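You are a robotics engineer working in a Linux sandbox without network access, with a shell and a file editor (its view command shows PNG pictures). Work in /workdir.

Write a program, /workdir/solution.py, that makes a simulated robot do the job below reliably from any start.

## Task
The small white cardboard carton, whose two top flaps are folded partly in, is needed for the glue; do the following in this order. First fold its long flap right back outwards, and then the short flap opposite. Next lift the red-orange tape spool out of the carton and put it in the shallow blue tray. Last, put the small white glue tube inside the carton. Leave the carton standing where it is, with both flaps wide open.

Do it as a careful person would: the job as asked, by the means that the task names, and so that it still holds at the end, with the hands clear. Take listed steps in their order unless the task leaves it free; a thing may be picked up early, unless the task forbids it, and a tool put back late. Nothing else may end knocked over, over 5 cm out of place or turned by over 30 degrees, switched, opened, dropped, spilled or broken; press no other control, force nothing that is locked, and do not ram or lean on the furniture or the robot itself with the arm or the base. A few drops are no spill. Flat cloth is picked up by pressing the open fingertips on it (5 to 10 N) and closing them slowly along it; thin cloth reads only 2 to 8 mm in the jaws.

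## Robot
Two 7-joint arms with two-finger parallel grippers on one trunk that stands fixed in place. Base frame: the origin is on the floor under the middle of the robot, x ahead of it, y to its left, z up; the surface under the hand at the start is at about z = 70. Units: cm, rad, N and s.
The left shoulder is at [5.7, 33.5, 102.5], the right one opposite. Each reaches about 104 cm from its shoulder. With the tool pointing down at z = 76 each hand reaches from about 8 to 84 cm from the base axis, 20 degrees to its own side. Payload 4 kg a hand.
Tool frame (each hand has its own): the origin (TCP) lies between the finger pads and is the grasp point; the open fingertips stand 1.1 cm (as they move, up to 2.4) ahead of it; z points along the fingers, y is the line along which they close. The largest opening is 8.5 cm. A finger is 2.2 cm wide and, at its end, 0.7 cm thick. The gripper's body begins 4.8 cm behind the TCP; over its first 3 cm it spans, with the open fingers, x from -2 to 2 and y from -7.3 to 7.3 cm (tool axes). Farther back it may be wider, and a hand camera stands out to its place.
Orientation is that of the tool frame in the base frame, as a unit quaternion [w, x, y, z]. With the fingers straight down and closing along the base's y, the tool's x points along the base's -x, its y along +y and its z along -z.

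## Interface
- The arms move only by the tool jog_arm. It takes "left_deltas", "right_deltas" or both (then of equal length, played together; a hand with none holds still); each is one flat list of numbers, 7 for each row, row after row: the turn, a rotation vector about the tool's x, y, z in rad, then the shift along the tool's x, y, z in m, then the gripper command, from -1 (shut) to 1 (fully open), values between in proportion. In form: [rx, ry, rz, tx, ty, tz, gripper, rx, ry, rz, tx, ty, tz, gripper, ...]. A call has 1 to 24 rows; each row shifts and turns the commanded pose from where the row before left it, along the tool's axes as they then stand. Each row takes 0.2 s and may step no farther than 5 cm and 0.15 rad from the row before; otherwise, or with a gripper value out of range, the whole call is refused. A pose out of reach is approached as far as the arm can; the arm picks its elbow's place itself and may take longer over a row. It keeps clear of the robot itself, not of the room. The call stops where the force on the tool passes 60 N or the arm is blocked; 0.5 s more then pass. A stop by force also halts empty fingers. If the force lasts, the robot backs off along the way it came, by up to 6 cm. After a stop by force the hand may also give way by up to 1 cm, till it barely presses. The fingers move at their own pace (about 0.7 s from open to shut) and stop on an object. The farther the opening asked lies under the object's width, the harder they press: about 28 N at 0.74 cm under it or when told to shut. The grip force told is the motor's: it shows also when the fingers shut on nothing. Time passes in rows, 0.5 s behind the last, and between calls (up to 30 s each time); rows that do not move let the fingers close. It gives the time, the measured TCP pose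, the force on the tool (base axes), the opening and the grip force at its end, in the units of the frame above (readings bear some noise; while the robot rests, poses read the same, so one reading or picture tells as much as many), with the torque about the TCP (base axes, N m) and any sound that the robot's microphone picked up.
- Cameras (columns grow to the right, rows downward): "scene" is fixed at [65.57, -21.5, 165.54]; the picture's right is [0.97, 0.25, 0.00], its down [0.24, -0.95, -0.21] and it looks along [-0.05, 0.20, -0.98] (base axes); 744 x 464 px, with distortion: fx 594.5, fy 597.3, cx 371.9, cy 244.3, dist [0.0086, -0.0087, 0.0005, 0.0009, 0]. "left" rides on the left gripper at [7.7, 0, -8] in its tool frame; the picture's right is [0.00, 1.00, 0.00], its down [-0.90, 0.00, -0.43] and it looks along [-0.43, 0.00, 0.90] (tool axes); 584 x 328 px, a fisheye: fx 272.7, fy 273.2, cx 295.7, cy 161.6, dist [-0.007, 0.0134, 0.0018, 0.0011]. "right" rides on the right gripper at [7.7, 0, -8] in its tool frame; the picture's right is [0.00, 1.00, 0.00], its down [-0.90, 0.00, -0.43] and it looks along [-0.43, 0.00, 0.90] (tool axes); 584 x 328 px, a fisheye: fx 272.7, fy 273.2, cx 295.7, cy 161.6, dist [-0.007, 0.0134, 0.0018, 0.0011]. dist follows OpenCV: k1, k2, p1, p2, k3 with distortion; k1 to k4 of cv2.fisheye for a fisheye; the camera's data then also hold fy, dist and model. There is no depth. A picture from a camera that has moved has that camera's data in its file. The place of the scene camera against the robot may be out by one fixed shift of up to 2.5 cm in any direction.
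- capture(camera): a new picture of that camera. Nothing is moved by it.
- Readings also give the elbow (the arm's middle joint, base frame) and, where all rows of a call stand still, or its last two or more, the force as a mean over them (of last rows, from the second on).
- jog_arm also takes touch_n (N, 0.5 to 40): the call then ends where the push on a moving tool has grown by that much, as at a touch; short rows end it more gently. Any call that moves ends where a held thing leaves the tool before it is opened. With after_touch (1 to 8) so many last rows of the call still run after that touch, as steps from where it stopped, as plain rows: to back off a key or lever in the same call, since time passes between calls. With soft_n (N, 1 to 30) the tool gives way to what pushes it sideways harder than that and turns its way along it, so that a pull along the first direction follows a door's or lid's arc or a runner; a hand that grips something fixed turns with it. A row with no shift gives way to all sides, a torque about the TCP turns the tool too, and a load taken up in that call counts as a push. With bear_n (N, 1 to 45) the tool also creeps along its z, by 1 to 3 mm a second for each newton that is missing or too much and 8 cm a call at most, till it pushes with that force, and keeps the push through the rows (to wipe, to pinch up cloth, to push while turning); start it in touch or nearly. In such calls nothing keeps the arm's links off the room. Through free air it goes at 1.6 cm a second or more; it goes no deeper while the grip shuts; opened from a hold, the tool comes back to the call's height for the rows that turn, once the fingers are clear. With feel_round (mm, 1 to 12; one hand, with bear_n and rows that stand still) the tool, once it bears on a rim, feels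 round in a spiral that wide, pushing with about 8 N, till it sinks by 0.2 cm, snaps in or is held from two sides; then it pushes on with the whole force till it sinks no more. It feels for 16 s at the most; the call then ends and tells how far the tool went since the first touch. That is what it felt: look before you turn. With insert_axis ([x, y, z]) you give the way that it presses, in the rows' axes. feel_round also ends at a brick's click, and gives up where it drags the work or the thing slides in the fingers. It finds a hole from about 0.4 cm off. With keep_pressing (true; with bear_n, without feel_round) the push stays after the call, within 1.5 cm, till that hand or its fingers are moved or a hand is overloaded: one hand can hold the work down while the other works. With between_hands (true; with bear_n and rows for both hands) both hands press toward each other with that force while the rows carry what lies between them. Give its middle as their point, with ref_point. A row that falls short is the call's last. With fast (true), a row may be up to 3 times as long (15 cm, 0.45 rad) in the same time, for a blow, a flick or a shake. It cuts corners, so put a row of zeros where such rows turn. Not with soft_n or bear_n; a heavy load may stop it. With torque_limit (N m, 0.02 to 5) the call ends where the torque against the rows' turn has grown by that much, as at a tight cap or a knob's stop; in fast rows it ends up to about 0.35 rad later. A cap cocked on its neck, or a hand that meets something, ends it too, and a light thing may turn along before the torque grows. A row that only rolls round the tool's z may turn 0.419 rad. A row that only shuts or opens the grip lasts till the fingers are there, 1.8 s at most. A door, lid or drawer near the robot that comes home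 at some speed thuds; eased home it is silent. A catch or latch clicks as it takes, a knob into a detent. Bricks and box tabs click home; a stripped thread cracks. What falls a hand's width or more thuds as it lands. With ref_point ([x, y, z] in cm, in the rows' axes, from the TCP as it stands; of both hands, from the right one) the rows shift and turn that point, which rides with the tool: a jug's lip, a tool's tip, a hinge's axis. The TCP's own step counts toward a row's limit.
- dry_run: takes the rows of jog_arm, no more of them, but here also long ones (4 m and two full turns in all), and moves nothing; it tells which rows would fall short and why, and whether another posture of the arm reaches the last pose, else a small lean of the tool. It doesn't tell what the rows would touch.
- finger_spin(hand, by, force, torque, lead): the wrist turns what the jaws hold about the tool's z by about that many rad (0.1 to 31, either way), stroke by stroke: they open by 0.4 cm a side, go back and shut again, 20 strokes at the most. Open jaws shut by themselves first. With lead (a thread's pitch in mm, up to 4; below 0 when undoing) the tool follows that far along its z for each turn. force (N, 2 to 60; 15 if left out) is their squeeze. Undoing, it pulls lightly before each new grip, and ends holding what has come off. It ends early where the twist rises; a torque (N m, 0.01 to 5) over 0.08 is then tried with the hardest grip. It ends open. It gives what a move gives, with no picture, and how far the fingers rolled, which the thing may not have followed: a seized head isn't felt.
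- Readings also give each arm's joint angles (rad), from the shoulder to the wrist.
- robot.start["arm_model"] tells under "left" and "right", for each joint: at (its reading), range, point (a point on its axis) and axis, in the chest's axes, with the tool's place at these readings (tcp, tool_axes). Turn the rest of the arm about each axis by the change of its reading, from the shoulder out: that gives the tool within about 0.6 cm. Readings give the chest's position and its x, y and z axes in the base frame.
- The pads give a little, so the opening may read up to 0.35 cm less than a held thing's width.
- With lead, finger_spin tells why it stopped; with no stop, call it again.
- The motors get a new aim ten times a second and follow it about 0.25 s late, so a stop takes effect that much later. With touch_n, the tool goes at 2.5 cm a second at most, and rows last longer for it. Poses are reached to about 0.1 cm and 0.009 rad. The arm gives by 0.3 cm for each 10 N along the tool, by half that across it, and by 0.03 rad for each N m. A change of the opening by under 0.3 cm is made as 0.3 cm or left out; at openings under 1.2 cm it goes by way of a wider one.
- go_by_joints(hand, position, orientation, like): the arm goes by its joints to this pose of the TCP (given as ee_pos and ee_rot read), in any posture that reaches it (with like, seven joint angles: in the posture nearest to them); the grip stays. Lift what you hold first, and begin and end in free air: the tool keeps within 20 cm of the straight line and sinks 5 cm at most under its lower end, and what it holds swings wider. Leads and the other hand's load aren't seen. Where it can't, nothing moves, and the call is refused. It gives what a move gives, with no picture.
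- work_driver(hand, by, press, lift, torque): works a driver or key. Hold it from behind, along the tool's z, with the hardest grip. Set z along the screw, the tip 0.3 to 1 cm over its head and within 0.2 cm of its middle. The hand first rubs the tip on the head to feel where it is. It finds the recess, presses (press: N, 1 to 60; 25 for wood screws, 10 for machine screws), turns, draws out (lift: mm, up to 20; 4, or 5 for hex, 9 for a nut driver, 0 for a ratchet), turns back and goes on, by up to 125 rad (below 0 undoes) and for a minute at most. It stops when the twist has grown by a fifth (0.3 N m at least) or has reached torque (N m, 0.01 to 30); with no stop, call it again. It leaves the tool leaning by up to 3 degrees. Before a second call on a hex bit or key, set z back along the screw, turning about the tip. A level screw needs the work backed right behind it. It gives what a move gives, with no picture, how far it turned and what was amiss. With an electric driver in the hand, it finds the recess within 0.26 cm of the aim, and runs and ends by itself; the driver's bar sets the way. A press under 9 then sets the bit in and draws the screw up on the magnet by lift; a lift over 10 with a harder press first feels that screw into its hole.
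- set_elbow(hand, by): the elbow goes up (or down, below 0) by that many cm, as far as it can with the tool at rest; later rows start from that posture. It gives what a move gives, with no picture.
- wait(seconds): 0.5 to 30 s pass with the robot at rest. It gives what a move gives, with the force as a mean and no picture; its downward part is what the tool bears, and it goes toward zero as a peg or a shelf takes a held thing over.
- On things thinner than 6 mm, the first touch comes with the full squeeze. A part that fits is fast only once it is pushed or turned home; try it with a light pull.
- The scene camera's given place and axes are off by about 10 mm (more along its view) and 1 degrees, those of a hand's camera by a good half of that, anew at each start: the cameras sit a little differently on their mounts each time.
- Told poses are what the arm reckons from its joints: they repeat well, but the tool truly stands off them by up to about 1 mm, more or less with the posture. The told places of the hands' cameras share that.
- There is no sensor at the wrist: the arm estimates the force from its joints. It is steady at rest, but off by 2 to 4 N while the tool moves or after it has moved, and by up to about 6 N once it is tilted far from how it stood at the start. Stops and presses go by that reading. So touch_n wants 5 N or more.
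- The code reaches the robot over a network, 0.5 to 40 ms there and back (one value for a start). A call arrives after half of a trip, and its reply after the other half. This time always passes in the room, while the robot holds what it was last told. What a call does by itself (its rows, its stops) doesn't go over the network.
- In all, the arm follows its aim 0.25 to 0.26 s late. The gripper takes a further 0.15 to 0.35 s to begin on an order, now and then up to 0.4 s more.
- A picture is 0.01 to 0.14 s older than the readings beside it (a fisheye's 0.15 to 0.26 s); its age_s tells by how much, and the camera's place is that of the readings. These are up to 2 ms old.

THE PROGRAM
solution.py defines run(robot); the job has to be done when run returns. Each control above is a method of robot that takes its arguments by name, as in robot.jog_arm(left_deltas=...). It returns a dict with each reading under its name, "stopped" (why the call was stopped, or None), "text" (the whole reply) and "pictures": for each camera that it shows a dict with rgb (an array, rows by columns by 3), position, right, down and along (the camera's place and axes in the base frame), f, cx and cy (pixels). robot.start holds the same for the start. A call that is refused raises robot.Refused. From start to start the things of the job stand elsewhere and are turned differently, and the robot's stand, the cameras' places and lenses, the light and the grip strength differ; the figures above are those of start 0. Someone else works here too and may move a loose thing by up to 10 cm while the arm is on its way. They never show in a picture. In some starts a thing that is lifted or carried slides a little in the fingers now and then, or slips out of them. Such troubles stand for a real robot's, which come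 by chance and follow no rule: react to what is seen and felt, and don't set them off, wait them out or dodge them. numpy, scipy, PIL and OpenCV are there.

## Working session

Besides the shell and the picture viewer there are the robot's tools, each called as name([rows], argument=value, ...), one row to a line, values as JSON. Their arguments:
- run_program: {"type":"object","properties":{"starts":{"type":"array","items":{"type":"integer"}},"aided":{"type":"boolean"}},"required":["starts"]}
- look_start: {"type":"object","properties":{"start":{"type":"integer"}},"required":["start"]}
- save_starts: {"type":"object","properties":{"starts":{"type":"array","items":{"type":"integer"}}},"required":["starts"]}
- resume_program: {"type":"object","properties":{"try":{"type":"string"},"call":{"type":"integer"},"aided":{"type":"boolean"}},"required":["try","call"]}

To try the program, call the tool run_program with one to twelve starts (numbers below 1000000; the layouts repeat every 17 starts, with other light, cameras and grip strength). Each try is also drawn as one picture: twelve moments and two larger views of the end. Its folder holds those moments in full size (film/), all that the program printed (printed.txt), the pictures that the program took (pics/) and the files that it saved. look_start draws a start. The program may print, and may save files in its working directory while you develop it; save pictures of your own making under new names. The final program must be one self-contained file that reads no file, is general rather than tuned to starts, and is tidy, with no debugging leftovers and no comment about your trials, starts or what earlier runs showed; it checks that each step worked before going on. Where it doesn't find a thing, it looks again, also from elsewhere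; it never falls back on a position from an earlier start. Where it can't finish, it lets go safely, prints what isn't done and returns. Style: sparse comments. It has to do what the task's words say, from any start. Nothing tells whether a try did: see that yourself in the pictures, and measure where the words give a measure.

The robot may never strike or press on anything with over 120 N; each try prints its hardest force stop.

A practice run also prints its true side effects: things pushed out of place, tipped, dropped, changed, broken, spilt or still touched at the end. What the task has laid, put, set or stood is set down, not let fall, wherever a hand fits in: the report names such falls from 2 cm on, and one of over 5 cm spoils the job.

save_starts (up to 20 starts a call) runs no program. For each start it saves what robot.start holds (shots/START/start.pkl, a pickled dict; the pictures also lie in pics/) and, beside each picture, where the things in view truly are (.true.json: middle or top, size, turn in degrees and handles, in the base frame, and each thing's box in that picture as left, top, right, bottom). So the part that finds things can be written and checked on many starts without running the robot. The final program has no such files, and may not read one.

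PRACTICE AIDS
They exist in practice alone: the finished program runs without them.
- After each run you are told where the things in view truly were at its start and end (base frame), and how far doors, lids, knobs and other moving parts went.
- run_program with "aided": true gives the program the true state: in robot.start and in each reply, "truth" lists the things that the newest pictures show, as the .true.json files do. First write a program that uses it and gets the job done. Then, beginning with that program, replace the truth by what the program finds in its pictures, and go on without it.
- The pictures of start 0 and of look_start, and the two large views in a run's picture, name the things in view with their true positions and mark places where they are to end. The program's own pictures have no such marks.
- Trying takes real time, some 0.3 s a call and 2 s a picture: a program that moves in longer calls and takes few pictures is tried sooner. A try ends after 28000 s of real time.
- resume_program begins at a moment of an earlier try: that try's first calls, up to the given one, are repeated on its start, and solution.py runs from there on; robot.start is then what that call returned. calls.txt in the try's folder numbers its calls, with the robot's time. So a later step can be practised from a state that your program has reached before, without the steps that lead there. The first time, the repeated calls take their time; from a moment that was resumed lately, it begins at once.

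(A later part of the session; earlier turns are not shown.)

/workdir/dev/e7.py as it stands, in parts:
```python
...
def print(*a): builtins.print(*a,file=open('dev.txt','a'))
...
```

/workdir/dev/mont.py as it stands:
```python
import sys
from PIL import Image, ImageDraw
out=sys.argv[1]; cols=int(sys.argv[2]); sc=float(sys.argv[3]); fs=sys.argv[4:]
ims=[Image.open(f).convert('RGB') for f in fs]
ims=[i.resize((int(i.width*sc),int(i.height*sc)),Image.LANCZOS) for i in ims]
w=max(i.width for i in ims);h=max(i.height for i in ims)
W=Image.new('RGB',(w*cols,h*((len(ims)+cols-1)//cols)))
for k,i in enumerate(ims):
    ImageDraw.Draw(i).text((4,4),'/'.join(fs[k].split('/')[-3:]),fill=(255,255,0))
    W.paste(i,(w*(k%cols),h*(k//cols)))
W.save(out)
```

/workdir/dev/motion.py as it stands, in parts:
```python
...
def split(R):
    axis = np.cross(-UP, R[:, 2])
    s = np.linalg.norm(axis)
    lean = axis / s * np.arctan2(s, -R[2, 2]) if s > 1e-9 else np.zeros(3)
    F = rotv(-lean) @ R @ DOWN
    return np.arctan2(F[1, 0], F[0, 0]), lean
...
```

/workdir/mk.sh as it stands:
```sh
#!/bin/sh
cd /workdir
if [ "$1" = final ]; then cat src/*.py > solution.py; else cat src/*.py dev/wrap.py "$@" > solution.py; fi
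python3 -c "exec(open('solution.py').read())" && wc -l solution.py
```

run_program(starts=[310013,310014,310015,310016,310017,310018,310019,310020,310021,310022,310023,310024])

```text
start 310013: the program ran to its end; ended at 132 s after 87 calls; force stops 0; side effects: none; picture: runs/057_start310013/film.png
truly, at the start (base frame, cm): white box lid middle [78.0, 5.7, 76.8], turned to 125.0 degrees (shut 175.0, open 0.0); white box flap middle [78.0, 3.6, 75.9], turned to -125.0 degrees (shut -170.0, open 0.0); orange tape spool middle [78.0, 5.0, 71.4], turned -90.0 degrees; board tray top [62.6, -37.2, 70.2], turned -67.0 degrees; white glue tube middle [68.4, 20.6, 70.5], turned 166.0 degrees; white card box middle [78.0, 5.0, 72.1], turned 0.0 degrees; blue board tray middle [62.6, -37.2, 71.2], turned -67.0 degrees
truly, at the end (base frame, cm): white box lid middle [78.0, 10.7, 74.3], turned to 2.7 degrees (shut 175.0, open 0.0); white box flap middle [78.1, 0.6, 74.2], turned to -1.9 degrees (shut -170.0, open 0.0); orange tape spool middle [61.7, -34.2, 71.5], turned -50.0 degrees; board tray top [62.6, -37.2, 70.2], turned -67.0 degrees; white glue tube middle [78.1, 5.1, 70.6], turned -179.0 degrees; white card box middle [78.1, 5.1, 72.1], turned 1.0 degrees; blue board tray middle [62.6, -37.2, 71.2], turned -67.0 degrees; grey scrap tray middle [61.3, -60.2, 71.2], turned -90.0 degrees; steel alcohol dish middle [73.2, -55.2, 71.6], turned -90.0 degrees
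truly, parts that move: white box lid turns from 175 (shut) to 0 (open) degrees: 125 at the start, 2.7 to 125 on the way, 2.7 at the end; white box flap turns from -170 (shut) to 0 (open) degrees: -125 at the start, -125 to -1.9 on the way, -1.9 at the end; pliers handle turns from 0 (shut) to 38 (open) degrees: 0 at the start, 0 to 0 on the way, 0 at the end
The job is done.

start 310014: the program ran to its end; ended at 174 s after 121 calls; force stops 0; side effects: none; picture: runs/057_start310014/film.png
truly, at the start (base frame, cm): white box lid middle [73.0, -4.3, 76.8], turned to 125.0 degrees (shut 175.0, open 0.0); white box flap middle [73.0, -6.4, 75.9], turned to -125.0 degrees (shut -170.0, open 0.0); orange tape spool middle [73.0, -5.0, 71.4], turned -90.0 degrees; board tray top [73.2, -33.8, 70.2], turned 113.0 degrees; white glue tube middle [57.3, 21.2, 70.5], turned -19.0 degrees; white card box middle [73.0, -5.0, 72.1], turned 0.0 degrees; blue board tray middle [73.2, -33.8, 71.2], turned 113.0 degrees; empty red can middle [81.6, 40.4, 76.8], turned -132.0 degrees
truly, at the end (base frame, cm): white box lid middle [73.1, 0.6, 74.2], turned to 2.0 degrees (shut 175.0, open 0.0); white box flap middle [73.1, -9.5, 74.2], turned to -1.6 degrees (shut -170.0, open 0.0); orange tape spool middle [73.1, -34.1, 71.5], turned -102.0 degrees; board tray top [73.2, -33.8, 70.2], turned 114.0 degrees; white glue tube middle [73.1, -5.1, 70.6], turned -1.0 degrees; white card box middle [73.1, -5.0, 72.1], turned 0.0 degrees; grey scrap tray middle [56.3, -70.2, 71.2], turned -90.0 degrees; blue board tray middle [73.2, -33.8, 71.2], turned 114.0 degrees; steel alcohol dish middle [68.2, -65.2, 71.6], turned -90.0 degrees
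truly, parts that move: white box lid turns from 175 (shut) to 0 (open) degrees: 125 at the start, 2 to 125 on the way, 2 at the end; white box flap turns from -170 (shut) to 0 (open) degrees: -125 at the start, -125 to -1.6 on the way, -1.6 at the end; pliers handle turns from 0 (shut) to 38 (open) degrees: 0 at the start, 0 to 0 on the way, 0 at the end; foil tape tail turns from 0 (shut) to 100 (open) degrees: -0.2 at the start, -0.2 to -0.2 on the way, -0.2 at the end; foil tape tail turns from 0 (shut) to 100 (open) degrees: -0.2 at the start, -0.2 to -0.2 on the way, -0.2 at the end; foil tape tail turns from 0 (shut) to 100 (open) degrees: 0.2 at the start, 0.2 to 0.2 on the way, 0.2 at the end; curved tweezers arm turns from 0 (shut) to 4 (open) degrees: -0 at the start, -0 to -0 on the way, -0 at the end
The job is done.

start 310015: the program ran to its end; ended at 159 s after 107 calls; force stops 0; side effects: none; picture: runs/057_start310015/film.png
truly, at the start (base frame, cm): white box lid middle [73.0, 0.7, 76.8], turned to 125.0 degrees (shut 175.0, open 0.0); white box flap middle [73.0, -1.4, 75.9], turned to -125.0 degrees (shut -170.0, open 0.0); orange tape spool middle [73.0, 0.0, 71.4], turned -90.0 degrees; board tray top [70.4, -19.2, 70.2], turned -171.0 degrees; white glue tube middle [73.1, 27.2, 70.5], turned 59.0 degrees; white card box middle [73.0, 0.0, 72.1], turned 0.0 degrees; blue board tray middle [70.4, -19.2, 71.2], turned -171.0 degrees
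truly, at the end (base frame, cm): white box lid middle [72.9, 5.6, 74.3], turned to 2.3 degrees (shut 175.0, open 0.0); white box flap middle [73.0, -4.6, 74.3], turned to -3.7 degrees (shut -170.0, open 0.0); orange tape spool middle [70.4, -18.9, 71.5], turned -169.0 degrees; board tray top [70.4, -19.2, 70.2], turned -171.0 degrees; white glue tube middle [72.9, -0.1, 70.6], turned 0.0 degrees; white card box middle [73.0, -0.1, 72.1], turned 1.0 degrees; grey scrap tray middle [56.3, -65.2, 71.2], turned -90.0 degrees; steel alcohol dish middle [68.2, -60.2, 71.6], turned -90.0 degrees
truly, parts that move: white box lid turns from 175 (shut) to 0 (open) degrees: 125 at the start, 2.3 to 125 on the way, 2.3 at the end; white box flap turns from -170 (shut) to 0 (open) degrees: -125 at the start, -125 to -3.7 on the way, -3.7 at the end; pliers handle turns from 0 (shut) to 38 (open) degrees: 0 at the start, 0 to 0 on the way, 0 at the end
The job is done.

start 310016: the program ran to its end; ended at 137 s after 88 calls; force stops 0; side effects: none; picture: runs/057_start310016/film.png
truly, at the start (base frame, cm): white box lid middle [73.0, 0.7, 76.8], turned to 125.0 degrees (shut 175.0, open 0.0); white box flap middle [73.0, -1.4, 75.9], turned to -125.0 degrees (shut -170.0, open 0.0); orange tape spool middle [73.0, 0.0, 71.4], turned -90.0 degrees; board tray top [58.5, -13.9, 70.2], turned 175.0 degrees; white glue tube middle [57.9, 40.6, 70.5], turned 124.0 degrees; white card box middle [73.0, 0.0, 72.1], turned 0.0 degrees; blue board tray middle [58.5, -13.9, 71.2], turned 175.0 degrees; empty red can middle [81.6, 45.4, 76.8], turned -132.0 degrees
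truly, at the end (base frame, cm): white box lid middle [73.0, 5.5, 74.2], turned to 1.9 degrees (shut 175.0, open 0.0); white box flap middle [73.1, -4.7, 74.3], turned to -3.2 degrees (shut -170.0, open 0.0); orange tape spool middle [58.4, -14.0, 71.5], turned -162.0 degrees; board tray top [58.5, -13.9, 70.2], turned 175.0 degrees; white glue tube middle [73.0, -0.1, 70.6], turned 180.0 degrees; white card box middle [73.0, -0.2, 72.1], turned 0.0 degrees; grey scrap tray middle [56.3, -65.2, 71.2], turned -90.0 degrees; steel alcohol dish middle [68.2, -60.2, 71.6], turned -90.0 degrees; blue board tray middle [58.5, -13.9, 71.2], turned 175.0 degrees
truly, parts that move: white box lid turns from 175 (shut) to 0 (open) degrees: 125 at the start, 1.9 to 125 on the way, 1.9 at the end; white box flap turns from -170 (shut) to 0 (open) degrees: -125 at the start, -125 to -3.2 on the way, -3.2 at the end; curved tweezers arm turns from 0 (shut) to 4 (open) degrees: -0 at the start, -0 to -0 on the way, -0 at the end
The job is done.

start 310017: the program ran to its end; ended at 179 s after 119 calls; force stops 0; side effects: none; picture: runs/057_start310017/film.png
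truly, at the start (base frame, cm): white box lid middle [73.0, 5.7, 76.8], turned to 125.0 degrees (shut 175.0, open 0.0); white box flap middle [73.0, 3.6, 75.9], turned to -125.0 degrees (shut -170.0, open 0.0); orange tape spool middle [73.0, 5.0, 71.4], turned -90.0 degrees; board tray top [74.2, -18.8, 70.2], turned 60.0 degrees; white glue tube middle [60.6, 45.8, 70.5], turned -52.0 degrees; white card box middle [73.0, 5.0, 72.1], turned 0.0 degrees; empty red can middle [81.6, 50.4, 76.8], turned -132.0 degrees; blue board tray middle [74.2, -18.8, 71.2], turned 60.0 degrees; white backlight panel middle [91.7, 37.6, 71.3], turned -128.0 degrees; small ivory phone shell middle [92.9, 35.1, 70.9], turned -95.0 degrees; white tablet back cover middle [93.1, 42.2, 70.7], turned -89.0 degrees; half-peeled display middle [94.2, 40.4, 71.2], turned -122.0 degrees
truly, at the end (base frame, cm): white box lid middle [73.1, 10.5, 74.3], turned to 2.7 degrees (shut 175.0, open 0.0); white box flap middle [73.1, 0.3, 74.3], turned to -4.3 degrees (shut -170.0, open 0.0); orange tape spool middle [74.4, -18.6, 71.5], turned -167.0 degrees; board tray top [74.2, -18.8, 70.2], turned 60.0 degrees; white glue tube middle [73.0, 5.0, 70.6], turned 3.0 degrees; white card box middle [73.1, 4.8, 72.1], turned 0.0 degrees; grey scrap tray middle [56.3, -60.2, 71.2], turned -90.0 degrees; steel alcohol dish middle [68.2, -55.2, 71.6], turned -90.0 degrees; sponge middle [68.0, -65.8, 71.6]
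truly, parts that move: white box lid turns from 175 (shut) to 0 (open) degrees: 125 at the start, 2.7 to 125 on the way, 2.7 at the end; white box flap turns from -170 (shut) to 0 (open) degrees: -125 at the start, -125 to -4.3 on the way, -4.3 at the end; pliers handle turns from 0 (shut) to 38 (open) degrees: 0 at the start, 0 to 0 on the way, 0 at the end; curved tweezers arm turns from 0 (shut) to 4 (open) degrees: -0 at the start, -0 to -0 on the way, -0 at the end
The job is done.

start 310018: the program ran to its end; ended at 159 s after 105 calls; force stops 0; side effects: none; picture: runs/057_start310018/film.png
truly, at the start (base frame, cm): white box lid middle [73.0, -4.3, 76.8], turned to 125.0 degrees (shut 175.0, open 0.0); white box flap middle [73.0, -6.4, 75.9], turned to -125.0 degrees (shut -170.0, open 0.0); orange tape spool middle [73.0, -5.0, 71.4], turned -90.0 degrees; board tray top [62.8, -38.5, 70.2], turned 17.0 degrees; white glue tube middle [58.9, 12.3, 70.5], turned 14.0 degrees; white card box middle [73.0, -5.0, 72.1], turned 0.0 degrees; blue board tray middle [62.8, -38.5, 71.2], turned 17.0 degrees
truly, at the end (base frame, cm): white box lid middle [73.0, 0.6, 74.3], turned to 2.5 degrees (shut 175.0, open 0.0); white box flap middle [73.0, -9.5, 74.3], turned to -3.3 degrees (shut -170.0, open 0.0); orange tape spool middle [62.9, -38.7, 71.5], turned -89.0 degrees; board tray top [62.8, -38.5, 70.2], turned 17.0 degrees; white glue tube middle [73.0, -5.1, 70.6], turned -1.0 degrees; white card box middle [73.0, -5.0, 72.1], turned 0.0 degrees; blue board tray middle [62.8, -38.5, 71.2], turned 17.0 degrees; grey scrap tray middle [56.3, -70.2, 71.2], turned -90.0 degrees; steel alcohol dish middle [68.2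, -65.2, 71.6], turned -90.0 degrees
truly, parts that move: white box lid turns from 175 (shut) to 0 (open) degrees: 125 at the start, 2.5 to 125 on the way, 2.5 at the end; white box flap turns from -170 (shut) to 0 (open) degrees: -125 at the start, -125 to -3.3 on the way, -3.3 at the end
The job is done.

start 310019: the program ran to its end; ended at 203 s after 120 calls; force stops 0; side effects: none; picture: runs/057_start310019/film.png
truly, at the start (base frame, cm): white box lid middle [73.0, 5.7, 76.8], turned to 125.0 degrees (shut 175.0, open 0.0); white box flap middle [73.0, 3.6, 75.9], turned to -125.0 degrees (shut -170.0, open 0.0); orange tape spool middle [73.0, 5.0, 71.4], turned -90.0 degrees; board tray top [65.6, -12.0, 70.2], turned 95.0 degrees; white glue tube middle [66.1, 6.1, 70.5], turned 74.0 degrees; white card box middle [73.0, 5.0, 72.1], turned 0.0 degrees; blue board tray middle [65.6, -12.0, 71.2], turned 95.0 degrees; empty red can middle [81.6, 50.4, 76.8], turned -132.0 degrees
truly, at the end (base frame, cm): white box lid middle [73.0, 10.6, 74.3], turned to 2.5 degrees (shut 175.0, open 0.0); white box flap middle [73.0, 0.4, 74.2], turned to -1.1 degrees (shut -170.0, open 0.0); orange tape spool middle [65.3, -12.0, 71.5], turned -162.0 degrees; board tray top [65.6, -12.0, 70.2], turned 95.0 degrees; white glue tube middle [73.4, 4.6, 70.6], turned 170.0 degrees; white card box middle [73.0, 4.9, 72.1], turned 0.0 degrees; grey scrap tray middle [56.3, -60.2, 71.2], turned -90.0 degrees; steel alcohol dish middle [68.2, -55.2, 71.6], turned -90.0 degrees; sponge middle [68.0, -65.8, 71.6]; blue phone cover middle [57.5, -74.5, 71.1], turned 0.0 degrees
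truly, parts that move: white box lid turns from 175 (shut) to 0 (open) degrees: 125 at the start, 2.5 to 125 on the way, 2.5 at the end; white box flap turns from -170 (shut) to 0 (open) degrees: -125 at the start, -125 to -1.1 on the way, -1.1 at the end; pliers handle turns from 0 (shut) to 38 (open) degrees: 0 at the start, 0 to 0 on the way, 0 at the end
The job is done.

start 310020: the program ran to its end; ended at 131 s after 88 calls; force stops 0; side effects: none; picture: runs/057_start310020/film.png
truly, at the start (base frame, cm): white box lid middle [68.0, 0.7, 76.8], turned to 125.0 degrees (shut 175.0, open 0.0); white box flap middle [68.0, -1.4, 75.9], turned to -125.0 degrees (shut -170.0, open 0.0); orange tape spool middle [68.0, 0.0, 71.4], turned -90.0 degrees; board tray top [69.2, -30.8, 70.2], turned 153.0 degrees; white glue tube middle [52.0, 22.7, 70.5], turned -29.0 degrees; white card box middle [68.0, 0.0, 72.1], turned 0.0 degrees; blue board tray middle [69.2, -30.8, 71.2], turned 153.0 degrees; empty red can middle [76.6, 45.4, 76.8], turned -132.0 degrees
truly, at the end (base frame, cm): white box lid middle [68.1, 5.6, 74.3], turned to 2.6 degrees (shut 175.0, open 0.0); white box flap middle [68.1, -4.5, 74.2], turned to -2.8 degrees (shut -170.0, open 0.0); orange tape spool middle [69.1, -31.1, 71.5], turned -90.0 degrees; board tray top [69.2, -30.8, 70.2], turned 153.0 degrees; white glue tube middle [68.0, -0.1, 70.6], turned -1.0 degrees; white card box middle [68.1, 0.0, 72.1], turned 0.0 degrees; grey scrap tray middle [51.3, -65.2, 71.2], turned -90.0 degrees; steel alcohol dish middle [63.2, -60.2, 71.6], turned -90.0 degrees; blue board tray middle [69.2, -30.8, 71.2], turned 153.0 degrees; empty red can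 middle [76.6, 45.4, 76.8], turned -132.0 degrees; sponge middle [63.0, -70.8, 71.6]
truly, parts that move: white box lid turns from 175 (shut) to 0 (open) degrees: 125 at the start, 2.6 to 125 on the way, 2.6 at the end; white box flap turns from -170 (shut) to 0 (open) degrees: -125 at the start, -125 to -2.8 on the way, -2.8 at the end; pliers handle turns from 0 (shut) to 38 (open) degrees: 0 at the start, 0 to 0 on the way, 0 at the end; foil tape tail turns from 0 (shut) to 100 (open) degrees: -0.2 at the start, -0.2 to -0.2 on the way, -0.2 at the end; foil tape tail turns from 0 (shut) to 100 (open) degrees: -0.2 at the start, -0.2 to -0.2 on the way, -0.2 at the end; foil tape tail turns from 0 (shut) to 100 (open) degrees: 0.2 at the start, 0.2 to 0.2 on the way, 0.2 at the end; curved tweezers arm turns from 0 (shut) to 4 (open) degrees: -0 at the start, -0 to -0 on the way, -0 at the end
The job is done.

start 310021: the program ran to its end; ended at 196 s after 114 calls; force stops 0; side effects: none; picture: runs/057_start310021/film.png
truly, at the start (base frame, cm): white box lid middle [68.0, -4.3, 76.8], turned to 125.0 degrees (shut 175.0, open 0.0); white box flap middle [68.0, -6.4, 75.9], turned to -125.0 degrees (shut -170.0, open 0.0); orange tape spool middle [68.0, -5.0, 71.4], turned -90.0 degrees; board tray top [52.5, -31.1, 70.2], turned 122.0 degrees; white glue tube middle [49.8, 25.6, 70.5], turned -15.0 degrees; white card box middle [68.0, -5.0, 72.1], turned 0.0 degrees; blue board tray middle [52.5, -31.1, 71.2], turned 122.0 degrees; empty red can middle [76.6, 40.4, 76.8], turned -132.0 degrees
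truly, at the end (base frame, cm): white box lid middle [68.1, 0.6, 74.3], turned to 2.1 degrees (shut 175.0, open 0.0); white box flap middle [68.1, -9.6, 74.2], turned to -2.4 degrees (shut -170.0, open 0.0); orange tape spool middle [53.1, -30.7, 71.5], turned -90.0 degrees; board tray top [52.5, -31.1, 70.2], turned 122.0 degrees; white glue tube middle [67.8, -5.5, 70.6], turned -2.0 degrees; white card box middle [68.1, -5.0, 72.1], turned 0.0 degrees; blue board tray middle [52.5, -31.1, 71.2], turned 122.0 degrees; grey scrap tray middle [51.3, -70.2, 71.2], turned -90.0 degrees; empty red can middle [76.6, 40.4, 76.8], turned -132.0 degrees; steel alcohol dish middle [63.2, -65.2, 71.6], turned -90.0 degrees
truly, parts that move: white box lid turns from 175 (shut) to 0 (open) degrees: 125 at the start, 2.1 to 125 on the way, 2.1 at the end; white box flap turns from -170 (shut) to 0 (open) degrees: -125 at the start, -125 to -2.4 on the way, -2.4 at the end
The job is done.

start 310022: the program ran to its end; ended at 140 s after 87 calls; force stops 0; side effects: none; picture: runs/057_start310022/film.png
truly, at the start (base frame, cm): white box lid middle [73.0, 0.7, 76.8], turned to 125.0 degrees (shut 175.0, open 0.0); white box flap middle [73.0, -1.4, 75.9], turned to -125.0 degrees (shut -170.0, open 0.0); board tray top [65.7, -31.3, 70.2], turned 131.0 degrees; white glue tube middle [62.6, 6.4, 70.5], turned -134.0 degrees; white card box middle [73.0, 0.0, 72.1], turned 0.0 degrees; blue board tray middle [65.7, -31.3, 71.2], turned 131.0 degrees
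truly, at the end (base frame, cm): white box lid middle [73.1, 5.6, 74.2], turned to 1.5 degrees (shut 175.0, open 0.0); white box flap middle [73.1, -4.6, 74.2], turned to -1.5 degrees (shut -170.0, open 0.0); orange tape spool middle [65.5, -31.1, 71.5], turned -180.0 degrees; board tray top [65.7, -31.3, 70.2], turned 131.0 degrees; white glue tube middle [73.0, -0.1, 70.6], turned 180.0 degrees; white card box middle [73.1, -0.1, 72.1], turned 0.0 degrees; blue board tray middle [65.7, -31.3, 71.2], turned 131.0 degrees; grey scrap tray middle [56.3, -65.2, 71.2], turned -90.0 degrees; steel alcohol dish middle [68.2, -60.2, 71.6], turned -90.0 degrees
truly, parts that move: white box lid turns from 175 (shut) to 0 (open) degrees: 125 at the start, 1.5 to 125 on the way, 1.5 at the end; white box flap turns from -170 (shut) to 0 (open) degrees: -125 at the start, -125 to -1.5 on the way, -1.5 at the end; pliers handle turns from 0 (shut) to 38 (open) degrees: 0 at the start, 0 to 0 on the way, 0 at the end; foil tape tail turns from 0 (shut) to 100 (open) degrees: -0.2 at the start, -0.2 to -0.2 on the way, -0.2 at the end; curved tweezers arm turns from 0 (shut) to 4 (open) degrees: -0 at the start, -0 to -0 on the way, -0 at the end
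The job is done.

start 310023: the program ran to its end; ended at 132 s after 90 calls; force stops 0; side effects: none; picture: runs/057_start310023/film.png
truly, at the start (base frame, cm): white box lid middle [68.0, 0.7, 76.8], turned to 125.0 degrees (shut 175.0, open 0.0); white box flap middle [68.0, -1.4, 75.9], turned to -125.0 degrees (shut -170.0, open 0.0); orange tape spool middle [68.0, 0.0, 71.4], turned -90.0 degrees; board tray top [61.9, -19.1, 70.2], turned -63.0 degrees; white glue tube middle [67.2, 23.7, 70.5], turned -59.0 degrees; white card box middle [68.0, 0.0, 72.1], turned 0.0 degrees; blue board tray middle [61.9, -19.1, 71.2], turned -63.0 degrees; empty red can middle [76.6, 45.4, 76.8], turned -132.0 degrees
truly, at the end (base frame, cm): white box lid middle [68.0, 5.6, 74.2], turned to 2.0 degrees (shut 175.0, open 0.0); white box flap middle [68.0, -4.5, 74.3], turned to -3.8 degrees (shut -170.0, open 0.0); orange tape spool middle [62.0, -19.1, 71.5], turned -90.0 degrees; board tray top [61.9, -19.1, 70.2], turned -63.0 degrees; white glue tube middle [67.8, 0.0, 70.6], turned 1.0 degrees; white card box middle [68.0, 0.0, 72.1], turned 0.0 degrees; grey scrap tray middle [51.3, -65.2, 71.2], turned -90.0 degrees; steel alcohol dish middle [63.2, -60.2, 71.6], turned -90.0 degrees; blue board tray middle [61.9, -19.1, 71.2], turned -63.0 degrees; empty red can middle [76.6, 45.4, 76.8], turned -132.0 degrees; sponge middle [63.0, -70.8, 71.6]
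truly, parts that move: white box lid turns from 175 (shut) to 0 (open) degrees: 125 at the start, 2 to 125 on the way, 2 at the end; white box flap turns from -170 (shut) to 0 (open) degrees: -125 at the start, -125 to -3.8 on the way, -3.8 at the end
The job is done.

start 310024: the program ran to its end; ended at 134 s after 87 calls; force stops 0; side effects: none; picture: runs/057_start310024/film.png
truly, at the start (base frame, cm): white box lid middle [73.0, -4.3, 76.8], turned to 125.0 degrees (shut 175.0, open 0.0); white box flap middle [73.0, -6.4, 75.9], turned to -125.0 degrees (shut -170.0, open 0.0); orange tape spool middle [73.0, -5.0, 71.4], turned -90.0 degrees; board tray top [61.7, -48.3, 70.2], turned -71.0 degrees; white glue tube middle [67.4, 7.0, 70.5], turned 15.0 degrees; white card box middle [73.0, -5.0, 72.1], turned 0.0 degrees; blue board tray middle [61.7, -48.3, 71.2], turned -71.0 degrees
truly, at the end (base frame, cm): white box lid middle [73.1, 0.6, 74.1], turned to -0.0 degrees (shut 175.0, open 0.0); white box flap middle [73.1, -9.6, 74.2], turned to -1.3 degrees (shut -170.0, open 0.0); orange tape spool middle [62.1, -48.6, 71.5], turned -90.0 degrees; board tray top [61.7, -48.3, 70.2], turned -71.0 degrees; white glue tube middle [73.1, -5.1, 70.6], turned 0.0 degrees; white card box middle [73.1, -5.1, 72.1], turned 0.0 degrees; blue board tray middle [61.7, -48.3, 71.2], turned -71.0 degrees; grey scrap tray middle [56.3, -70.2, 71.2], turned -90.0 degrees; steel alcohol dish middle [68.2, -65.2, 71.6], turned -90.0 degrees
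truly, parts that move: white box lid turns from 175 (shut) to 0 (open) degrees: 125 at the start, -0 to 125 on the way, -0 at the end; white box flap turns from -170 (shut) to 0 (open) degrees: -125 at the start, -125 to -1.3 on the way, -1.3 at the end; pliers handle turns from 0 (shut) to 38 (open) degrees: 0 at the start, 0 to 0 on the way, 0 at the end
The job is done.
```

```bash
cd /workdir && for s in 310014 310015 310017; do ls runs/057_start$s/pics/*.png | grep -v 000_ | tail -n +8; done > /tmp/l1; python3 dev/mont.py /tmp/m1.png 5 0.55 $(cat /tmp/l1); for s in 310018 310019 310021; do ls runs/057_start$s/pics/*.png | grep -v 000_ | tail -n +8; done > /tmp/l2; python3 dev/mont.py /tmp/m2.png 5 0.55 $(cat /tmp/l2); wc -l /tmp/l1 /tmp/l2; head -5 runs/057_start310015/calls.txt; for d in runs/056_* runs/057_*; do echo $d $(ls $d/pics/*.png | grep -v 000_ | wc -l) $(cat $d/printed.txt | tr '\n' ' '); done
```

```text
  35 /tmp/l1
  30 /tmp/l2
  65 total
1 5.4 s jog_arm
2 6.1 s jog_arm
3 7.1 s wait
4 7.1 s capture
5 12.6 s jog_arm
runs/056_start310001 16 The job is done.
runs/056_start310002 14 The job is done.
runs/056_start310003 19 The job is done.
runs/056_start310004 14 The job is done.
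runs/056_start310005 14 The job is done.
runs/056_start310006 19 The job is done.
runs/056_start310007 14 The job is done.
runs/056_start310008 17 The job is done.
runs/056_start310009 14 The job is done.
runs/056_start310010 16 The job is done.
runs/056_start310011 18 The job is done.
runs/056_start310012 14 The job is done.
runs/057_start310013 14 The job is done.
runs/057_start310014 20 The job is done.
runs/057_start310015 17 The job is done.
runs/057_start310016 14 The job is done.
runs/057_start310017 19 The job is done.
runs/057_start310018 17 The job is done.
runs/057_start310019 17 The job is done.
runs/057_start310020 14 The job is done.
runs/057_start310021 17 The job is done.
runs/057_start310022 14 The job is done.
runs/057_start310023 14 The job is done.
runs/057_start310024 14 The job is done.
```

View /tmp/m1.png

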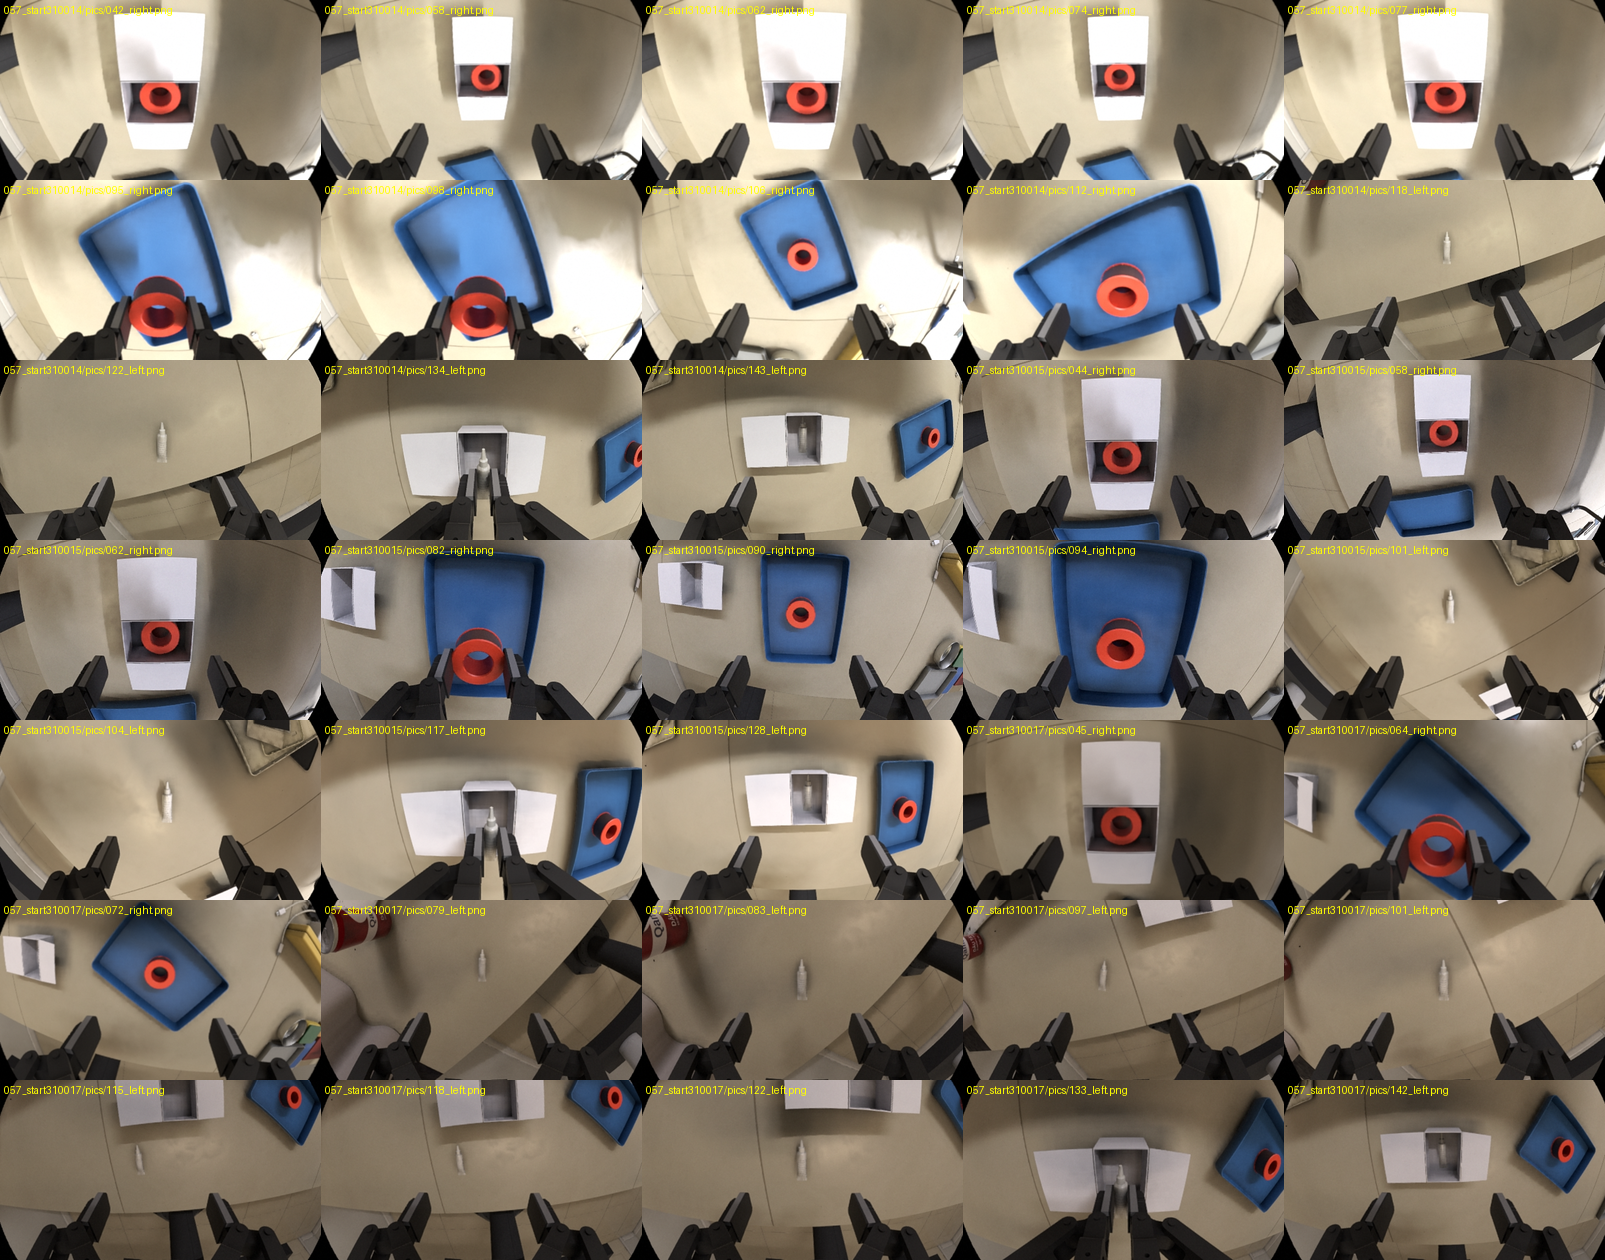

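View /tmp/m2.png

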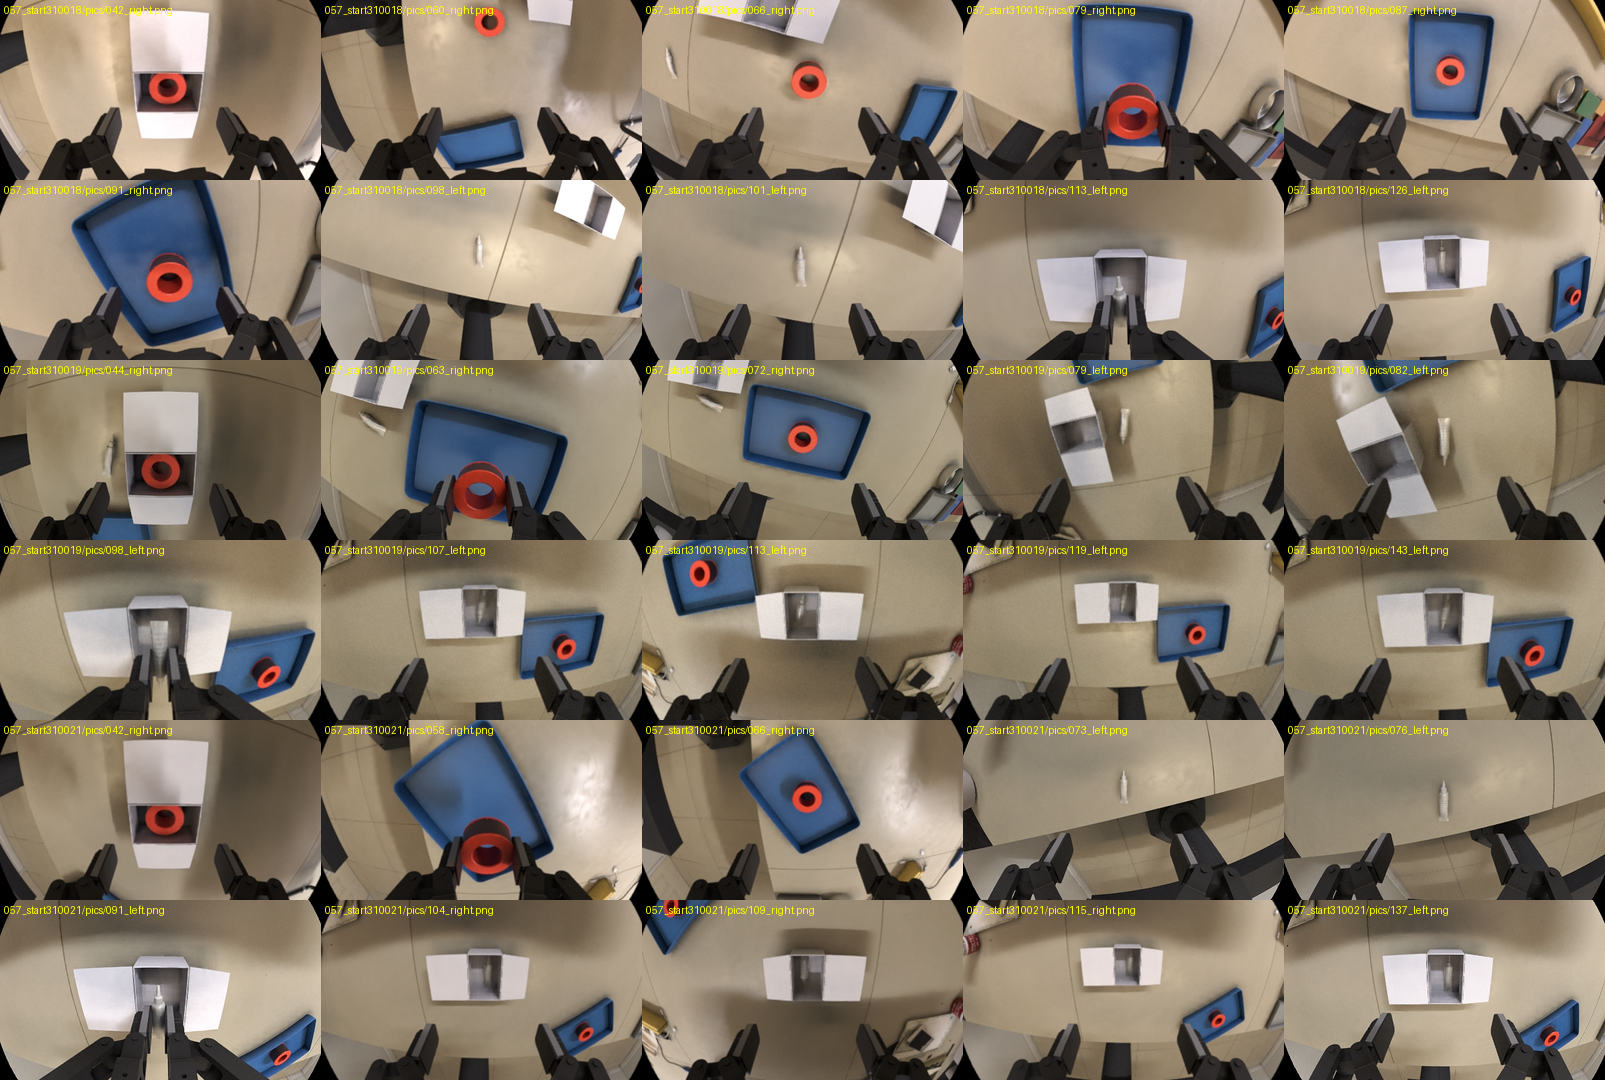

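```bash
cd /workdir && for s in 310019 310021 310020; do echo == $s; python3 - <<E
L=[l.split() for l in open('runs/057_start$s/calls.txt')]
caps=[i for i,l in enumerate(L) if l[3]=='capture']
k=caps[12]
print(' | '.join(f"{l[0]}:{float(l[1])-float(L[i-1][1]):.1f} {l[3][:4]}" for i,l in enumerate(L) if k-2<=i<k+14))
E
done; ls runs/057_start310019; cat dev/rp.py | head -40; cat dev/wrap.py | head -60
```

```text
== 310019
78:1.6 jog_ | 79:1.0 wait | 80:0.0 capt | 81:1.6 jog_ | 82:1.0 jog_ | 83:0.9 jog_ | 84:1.1 jog_ | 85:0.9 jog_ | 86:1.4 jog_ | 87:1.0 wait | 88:0.1 capt | 89:9.2 jog_ | 90:0.9 jog_ | 91:0.7 jog_ | 92:1.0 wait | 93:0.0 capt
== 310021
72:1.4 jog_ | 73:1.0 wait | 74:0.0 capt | 75:0.8 jog_ | 76:2.6 jog_ | 77:1.1 jog_ | 78:0.9 jog_ | 79:1.1 jog_ | 80:1.2 jog_ | 81:0.9 jog_ | 82:3.4 jog_ | 83:3.9 jog_ | 84:1.0 wait | 85:0.1 capt | 86:9.7 jog_ | 87:0.7 jog_
== 310020
73:1.3 jog_ | 74:1.0 wait | 75:0.0 capt | 76:0.9 jog_ | 77:0.7 jog_ | 78:0.7 jog_ | 79:4.1 jog_ | 80:1.4 jog_ | 81:0.9 jog_ | 82:1.1 jog_ | 83:1.1 jog_ | 84:1.4 jog_ | 85:1.0 wait | 86:0.0 capt | 87:1.5 jog_ | 88:4.0 jog_
calls.txt
film
film.png
pics
printed.txt
solution.py
exec(open('/workdir/dev/lib.py').read())
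from PIL import Image
def pics(run, openings={}):
    out=[]; fv={'left':[],'right':[]}; mount={}
    for f in sorted(glob.glob(f'/workdir/runs/{run}/pics/*.json')):
        n=os.path.basename(f)[:-5]
        if n.startswith('000') or 'scene' in n: continue
        s=n.split('_')[1]
        pic=json.load(open(f)); pic['rgb']=np.array(Image.open(f[:-5]+'.png').convert('RGB'))
        A=np.array([pic[k] for k in('right','down','along')]).T
        t=np.arctan2(.4326,.9016)
        M=np.array([[0,1,0],[-np.cos(t),0,-np.sin(t)],[-np.sin(t),0,np.cos(t)]]).T
        R=Rotation.from_matrix(A@M.T).as_matrix(); tcp=np.array(pic['position'])-R@np.array([7.7,0,-8])
        pic['position']=np.array(pic['position'])
        v=View(pic,tcp,R,openings.get(n,8.5)); v.rgb=pic['rgb']; v.n=n; v.side=s
        if n not in openings and len(fv[s])<2:
            fv[s].append(v); mount[s]=calibrate(fv[s])
        v.mount=mount[s]; out.append(v)
    return {v.n:v for v in out}


import builtins, pickle, inspect, traceback, time as _time
LOG = []
def dev(*a): builtins.print(*a, file=open('dev.txt', 'a'))
def _where():
    return '/'.join([f.function for f in inspect.stack(0)[2:] if f.function in vars(Job) or f.function in ('look_closely', 'poke')][::-1][-3:])
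class Spy:
    def __init__(s, robot): s.r = robot; s.start = robot.start; s.Refused = robot.Refused; s.last = robot.start; s.n = 0
    def __getattr__(s, k):
        f = getattr(s.r, k)
        def g(**kw):
            r = f(**kw); s.n += 1
            if k == 'capture':
                side = kw['camera']
                LOG.append(dict(side=side, pic=r['pictures'][side], reply={a: b for a, b in s.last.items() if a not in ('pictures', 'truth')}, truth=r.get('truth'), tag=_where()))
                dev('LOOK', len(LOG) - 1, 'call', s.n, s.last['clock'], side, _where(), np.array(s.last[side + '_ee_pos']))
            else:
                s.last = r
                if r.get('stopped'): dev('   STOP call', s.n, _where(), r['stopped'][:90], np.array(r['left_ee_pos']), np.array(r['right_ee_pos']))
            return r
        return g
def _show(t):
    if isinstance(t, list): return ' | '.join(_show(x) for x in sorted(t, key=lambda x: -x.match)[:2])
    if not isinstance(t, Thing): return str(t)
    return '%s yaw %.0f tilt %.0f m %.2f' % (t.p, np.degrees(t.yaw), np.degrees(np.arccos(min(1, abs(t.R[2, 2])))), t.match) + (' flaps %s' % np.degrees(t.flaps).round() if t.flaps.any() else '')
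def _trace(name):
    f = globals()[name]
    def g(*a, **k):
        r = f(*a, **k); dev('    ', name, _show(r)); return r
    globals()[name] = g
for _n in ('find_carton', 'find_tray', 'find_spool', 'find_tubes', 'tube_inside', 'chamfer_glint', 'out_from_under'): _trace(_n)
_grip = Hand.grip
def _g(h, o):
    _grip(h, o); dev('     grip', o, '->', h.width, h.p, 'lean %.0f' % np.degrees(np.arcsin(min(1, lean_sine(h.R)))))
Hand.grip = _g
_run = run
def run(robot):
    np.set_printoptions(precision=2, suppress=True)
    robot = Spy(robot)
    try: _run(robot)
    except Exception: dev(traceback.format_exc()); raise
    finally:
        dev('END', robot.last['clock'], 'calls', robot.n, 'looks', len(LOG))
        pickle.dump(LOG, open('log.pkl', 'wb'))
```

```bash
cd /workdir && cmp solution.py dev/solution_055.py && cat > solution.py <<'E'
def run(robot):
    s = robot.start
    print(s.get('stopped'), s['left_ee_pos'], s['left_grip_width'], s['left_wrist_force'])
    print(s['text'][:300])
E
```

```text
(no output)
```

resume_program(try="057_start310019", call=81)

```text
start 310019: the program ran to its end; ended at 125 s after 0 calls; force stops 0; side effects: glue tube is still touched; picture: runs/058_start310019/film.png
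truly, at the start (base frame, cm): white box lid middle [73.0, 5.7, 76.8], turned to 125.0 degrees (shut 175.0, open 0.0); white box flap middle [73.0, 3.6, 75.9], turned to -125.0 degrees (shut -170.0, open 0.0); orange tape spool middle [73.0, 5.0, 71.4], turned -90.0 degrees; board tray top [65.6, -12.0, 70.2], turned 95.0 degrees; white glue tube middle [66.1, 6.1, 70.5], turned 74.0 degrees; white card box middle [73.0, 5.0, 72.1], turned 0.0 degrees; blue board tray middle [65.6, -12.0, 71.2], turned 95.0 degrees; empty red can middle [81.6, 50.4, 76.8], turned -132.0 degrees
truly, at the end (base frame, cm): white box lid middle [73.0, 10.6, 74.3], turned to 2.5 degrees (shut 175.0, open 0.0); white box flap middle [73.0, 0.4, 74.2], turned to -1.1 degrees (shut -170.0, open 0.0); orange tape spool middle [65.3, -12.0, 71.5], turned -162.0 degrees; board tray top [65.6, -12.0, 70.2], turned 95.0 degrees; white glue tube middle [73.1, 4.9, 75.3], turned -180.0 degrees; white card box middle [73.0, 4.9, 72.1], turned 0.0 degrees; blue board tray middle [65.6, -12.0, 71.2], turned 95.0 degrees; grey scrap tray middle [56.3, -60.2, 71.2], turned -90.0 degrees; black phone back cover middle [95.9, 31.7, 70.2], turned -52.0 degrees; small ivory phone shell middle [92.9, 35.1, 70.9], turned -95.0 degrees; stripped phone frame middle [104.0, -6.2, 95.3], turned -106.0 degrees; white backlight panel middle [91.7, 37.6, 71.3], turned -128.0 degrees; steel alcohol dish middle [68.2, -55.2, 71.6], turned -90.0 degrees; half-peeled display middle [94.2, 40.4, 71.2], turned -122.0 degrees; white tablet back cover middle [93.1, 42.2, 70.7], turned -89.0 degrees; gold phone back cover middle [105.9, -16.8, 96.1], turned -147.0 degrees
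truly, parts that move: white box lid turns from 175 (shut) to 0 (open) degrees: 125 at the start, 2.5 to 125 on the way, 2.5 at the end; white box flap turns from -170 (shut) to 0 (open) degrees: -125 at the start, -125 to -1.1 on the way, -1.1 at the end; pliers handle turns from 0 (shut) to 38 (open) degrees: 0 at the start, 0 to 0 on the way, 0 at the end; straight tweezers arm turns from 0 (shut) to 4 (open) degrees: -0 at the start, -0 to -0 on the way, -0 at the end
stopped in row 5 (left hand): the force on the tool changed by as much as was asked; the commanded pose now lies on the row's line, as far along as the tool got [73.0, 4.9, 77.31] 1.2 [1.6, -2.5, 0.2]
clock: 124.7
left_ee_pos: [73.0, 4.9, 77.31]
left_ee_rot: [0.003, 1.0, -0.003, -0.002]
left_wrist_force: [1.6, -2.5, 0.2]
left_ft_torque: [0.56, 0.13, 0.02]
left_grip_width: 1.2
left_grip_force: 19.0
left_joint angles: [0.4, 1.377, 0.058, 0.267, -0.063, 1.499, -0.377]
left_elbow: [44.3, 17.5, 110.6]
```

resume_program(try="057_start310021", call=76)

```text
start 310021: the program ran to its end; ended at 116 s after 0 calls; force stops 0; side effects: none; picture: runs/059_start310021/film.png
truly, at the start (base frame, cm): white box lid middle [68.0, -4.3, 76.8], turned to 125.0 degrees (shut 175.0, open 0.0); white box flap middle [68.0, -6.4, 75.9], turned to -125.0 degrees (shut -170.0, open 0.0); orange tape spool middle [68.0, -5.0, 71.4], turned -90.0 degrees; board tray top [52.5, -31.1, 70.2], turned 122.0 degrees; white glue tube middle [49.8, 25.6, 70.5], turned -15.0 degrees; white card box middle [68.0, -5.0, 72.1], turned 0.0 degrees; blue board tray middle [52.5, -31.1, 71.2], turned 122.0 degrees; empty red can middle [76.6, 40.4, 76.8], turned -132.0 degrees
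truly, at the end (base frame, cm): white box lid middle [68.1, 0.6, 74.3], turned to 2.2 degrees (shut 175.0, open 0.0); white box flap middle [68.1, -9.6, 74.2], turned to -2.4 degrees (shut -170.0, open 0.0); orange tape spool middle [53.1, -30.7, 71.5], turned -90.0 degrees; board tray top [52.5, -31.1, 70.2], turned 122.0 degrees; white glue tube middle [67.8, -5.6, 70.6], turned -2.0 degrees; white card box middle [68.1, -5.0, 72.1], turned 0.0 degrees; blue board tray middle [52.5, -31.1, 71.2], turned 122.0 degrees; black phone back cover middle [90.9, 21.7, 70.2], turned -52.0 degrees; small ivory phone shell middle [87.9, 25.1, 70.9], turned -95.0 degrees; white backlight panel middle [86.7, 27.6, 71.3], turned -128.0 degrees; stripped phone frame middle [99.0, -16.2, 95.3], turned -106.0 degrees; grey scrap tray middle [51.3, -70.2, 71.2], turned -90.0 degrees; steel alcohol dish middle [63.2, -65.2, 71.6], turned -90.0 degrees; half-peeled display middle [89.2, 30.4, 71.2], turned -122.0 degrees; white tablet back cover middle [88.1, 32.2, 70.7], turned -89.0 degrees; gold phone back cover middle [100.9, -26.8, 96.1], turned -147.0 degrees
truly, parts that move: white box lid turns from 175 (shut) to 0 (open) degrees: 125 at the start, 2.2 to 125 on the way, 2.2 at the end; white box flap turns from -170 (shut) to 0 (open) degrees: -125 at the start, -125 to -2.4 on the way, -2.4 at the end
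stopped in row 12 (left hand): the held thing left the tool; the commanded pose is now the measured one [67.95, -5.07, 75.03] 0.64 [0.4, -0.5, -0.5]
clock: 115.9
left_ee_pos: [67.95, -5.07, 75.03]
left_ee_rot: [-0.002, 1.0, 0.003, -0.001]
left_wrist_force: [0.4, -0.5, -0.5]
left_ft_torque: [0.12, 0.09, 0.09]
left_grip_width: 0.64
left_grip_force: 0.1
left_joint angles: [0.555, 1.407, 0.038, 0.271, -0.037, 1.466, -0.548]
left_elbow: [41.58, 11.6,
```

```bash
cd /workdir && ./mk.sh final && cmp solution.py dev/solution_055.py && cmp solution.py runs/057_start310024/solution.py && echo restored
```

```text
1322 solution.py
restored
```

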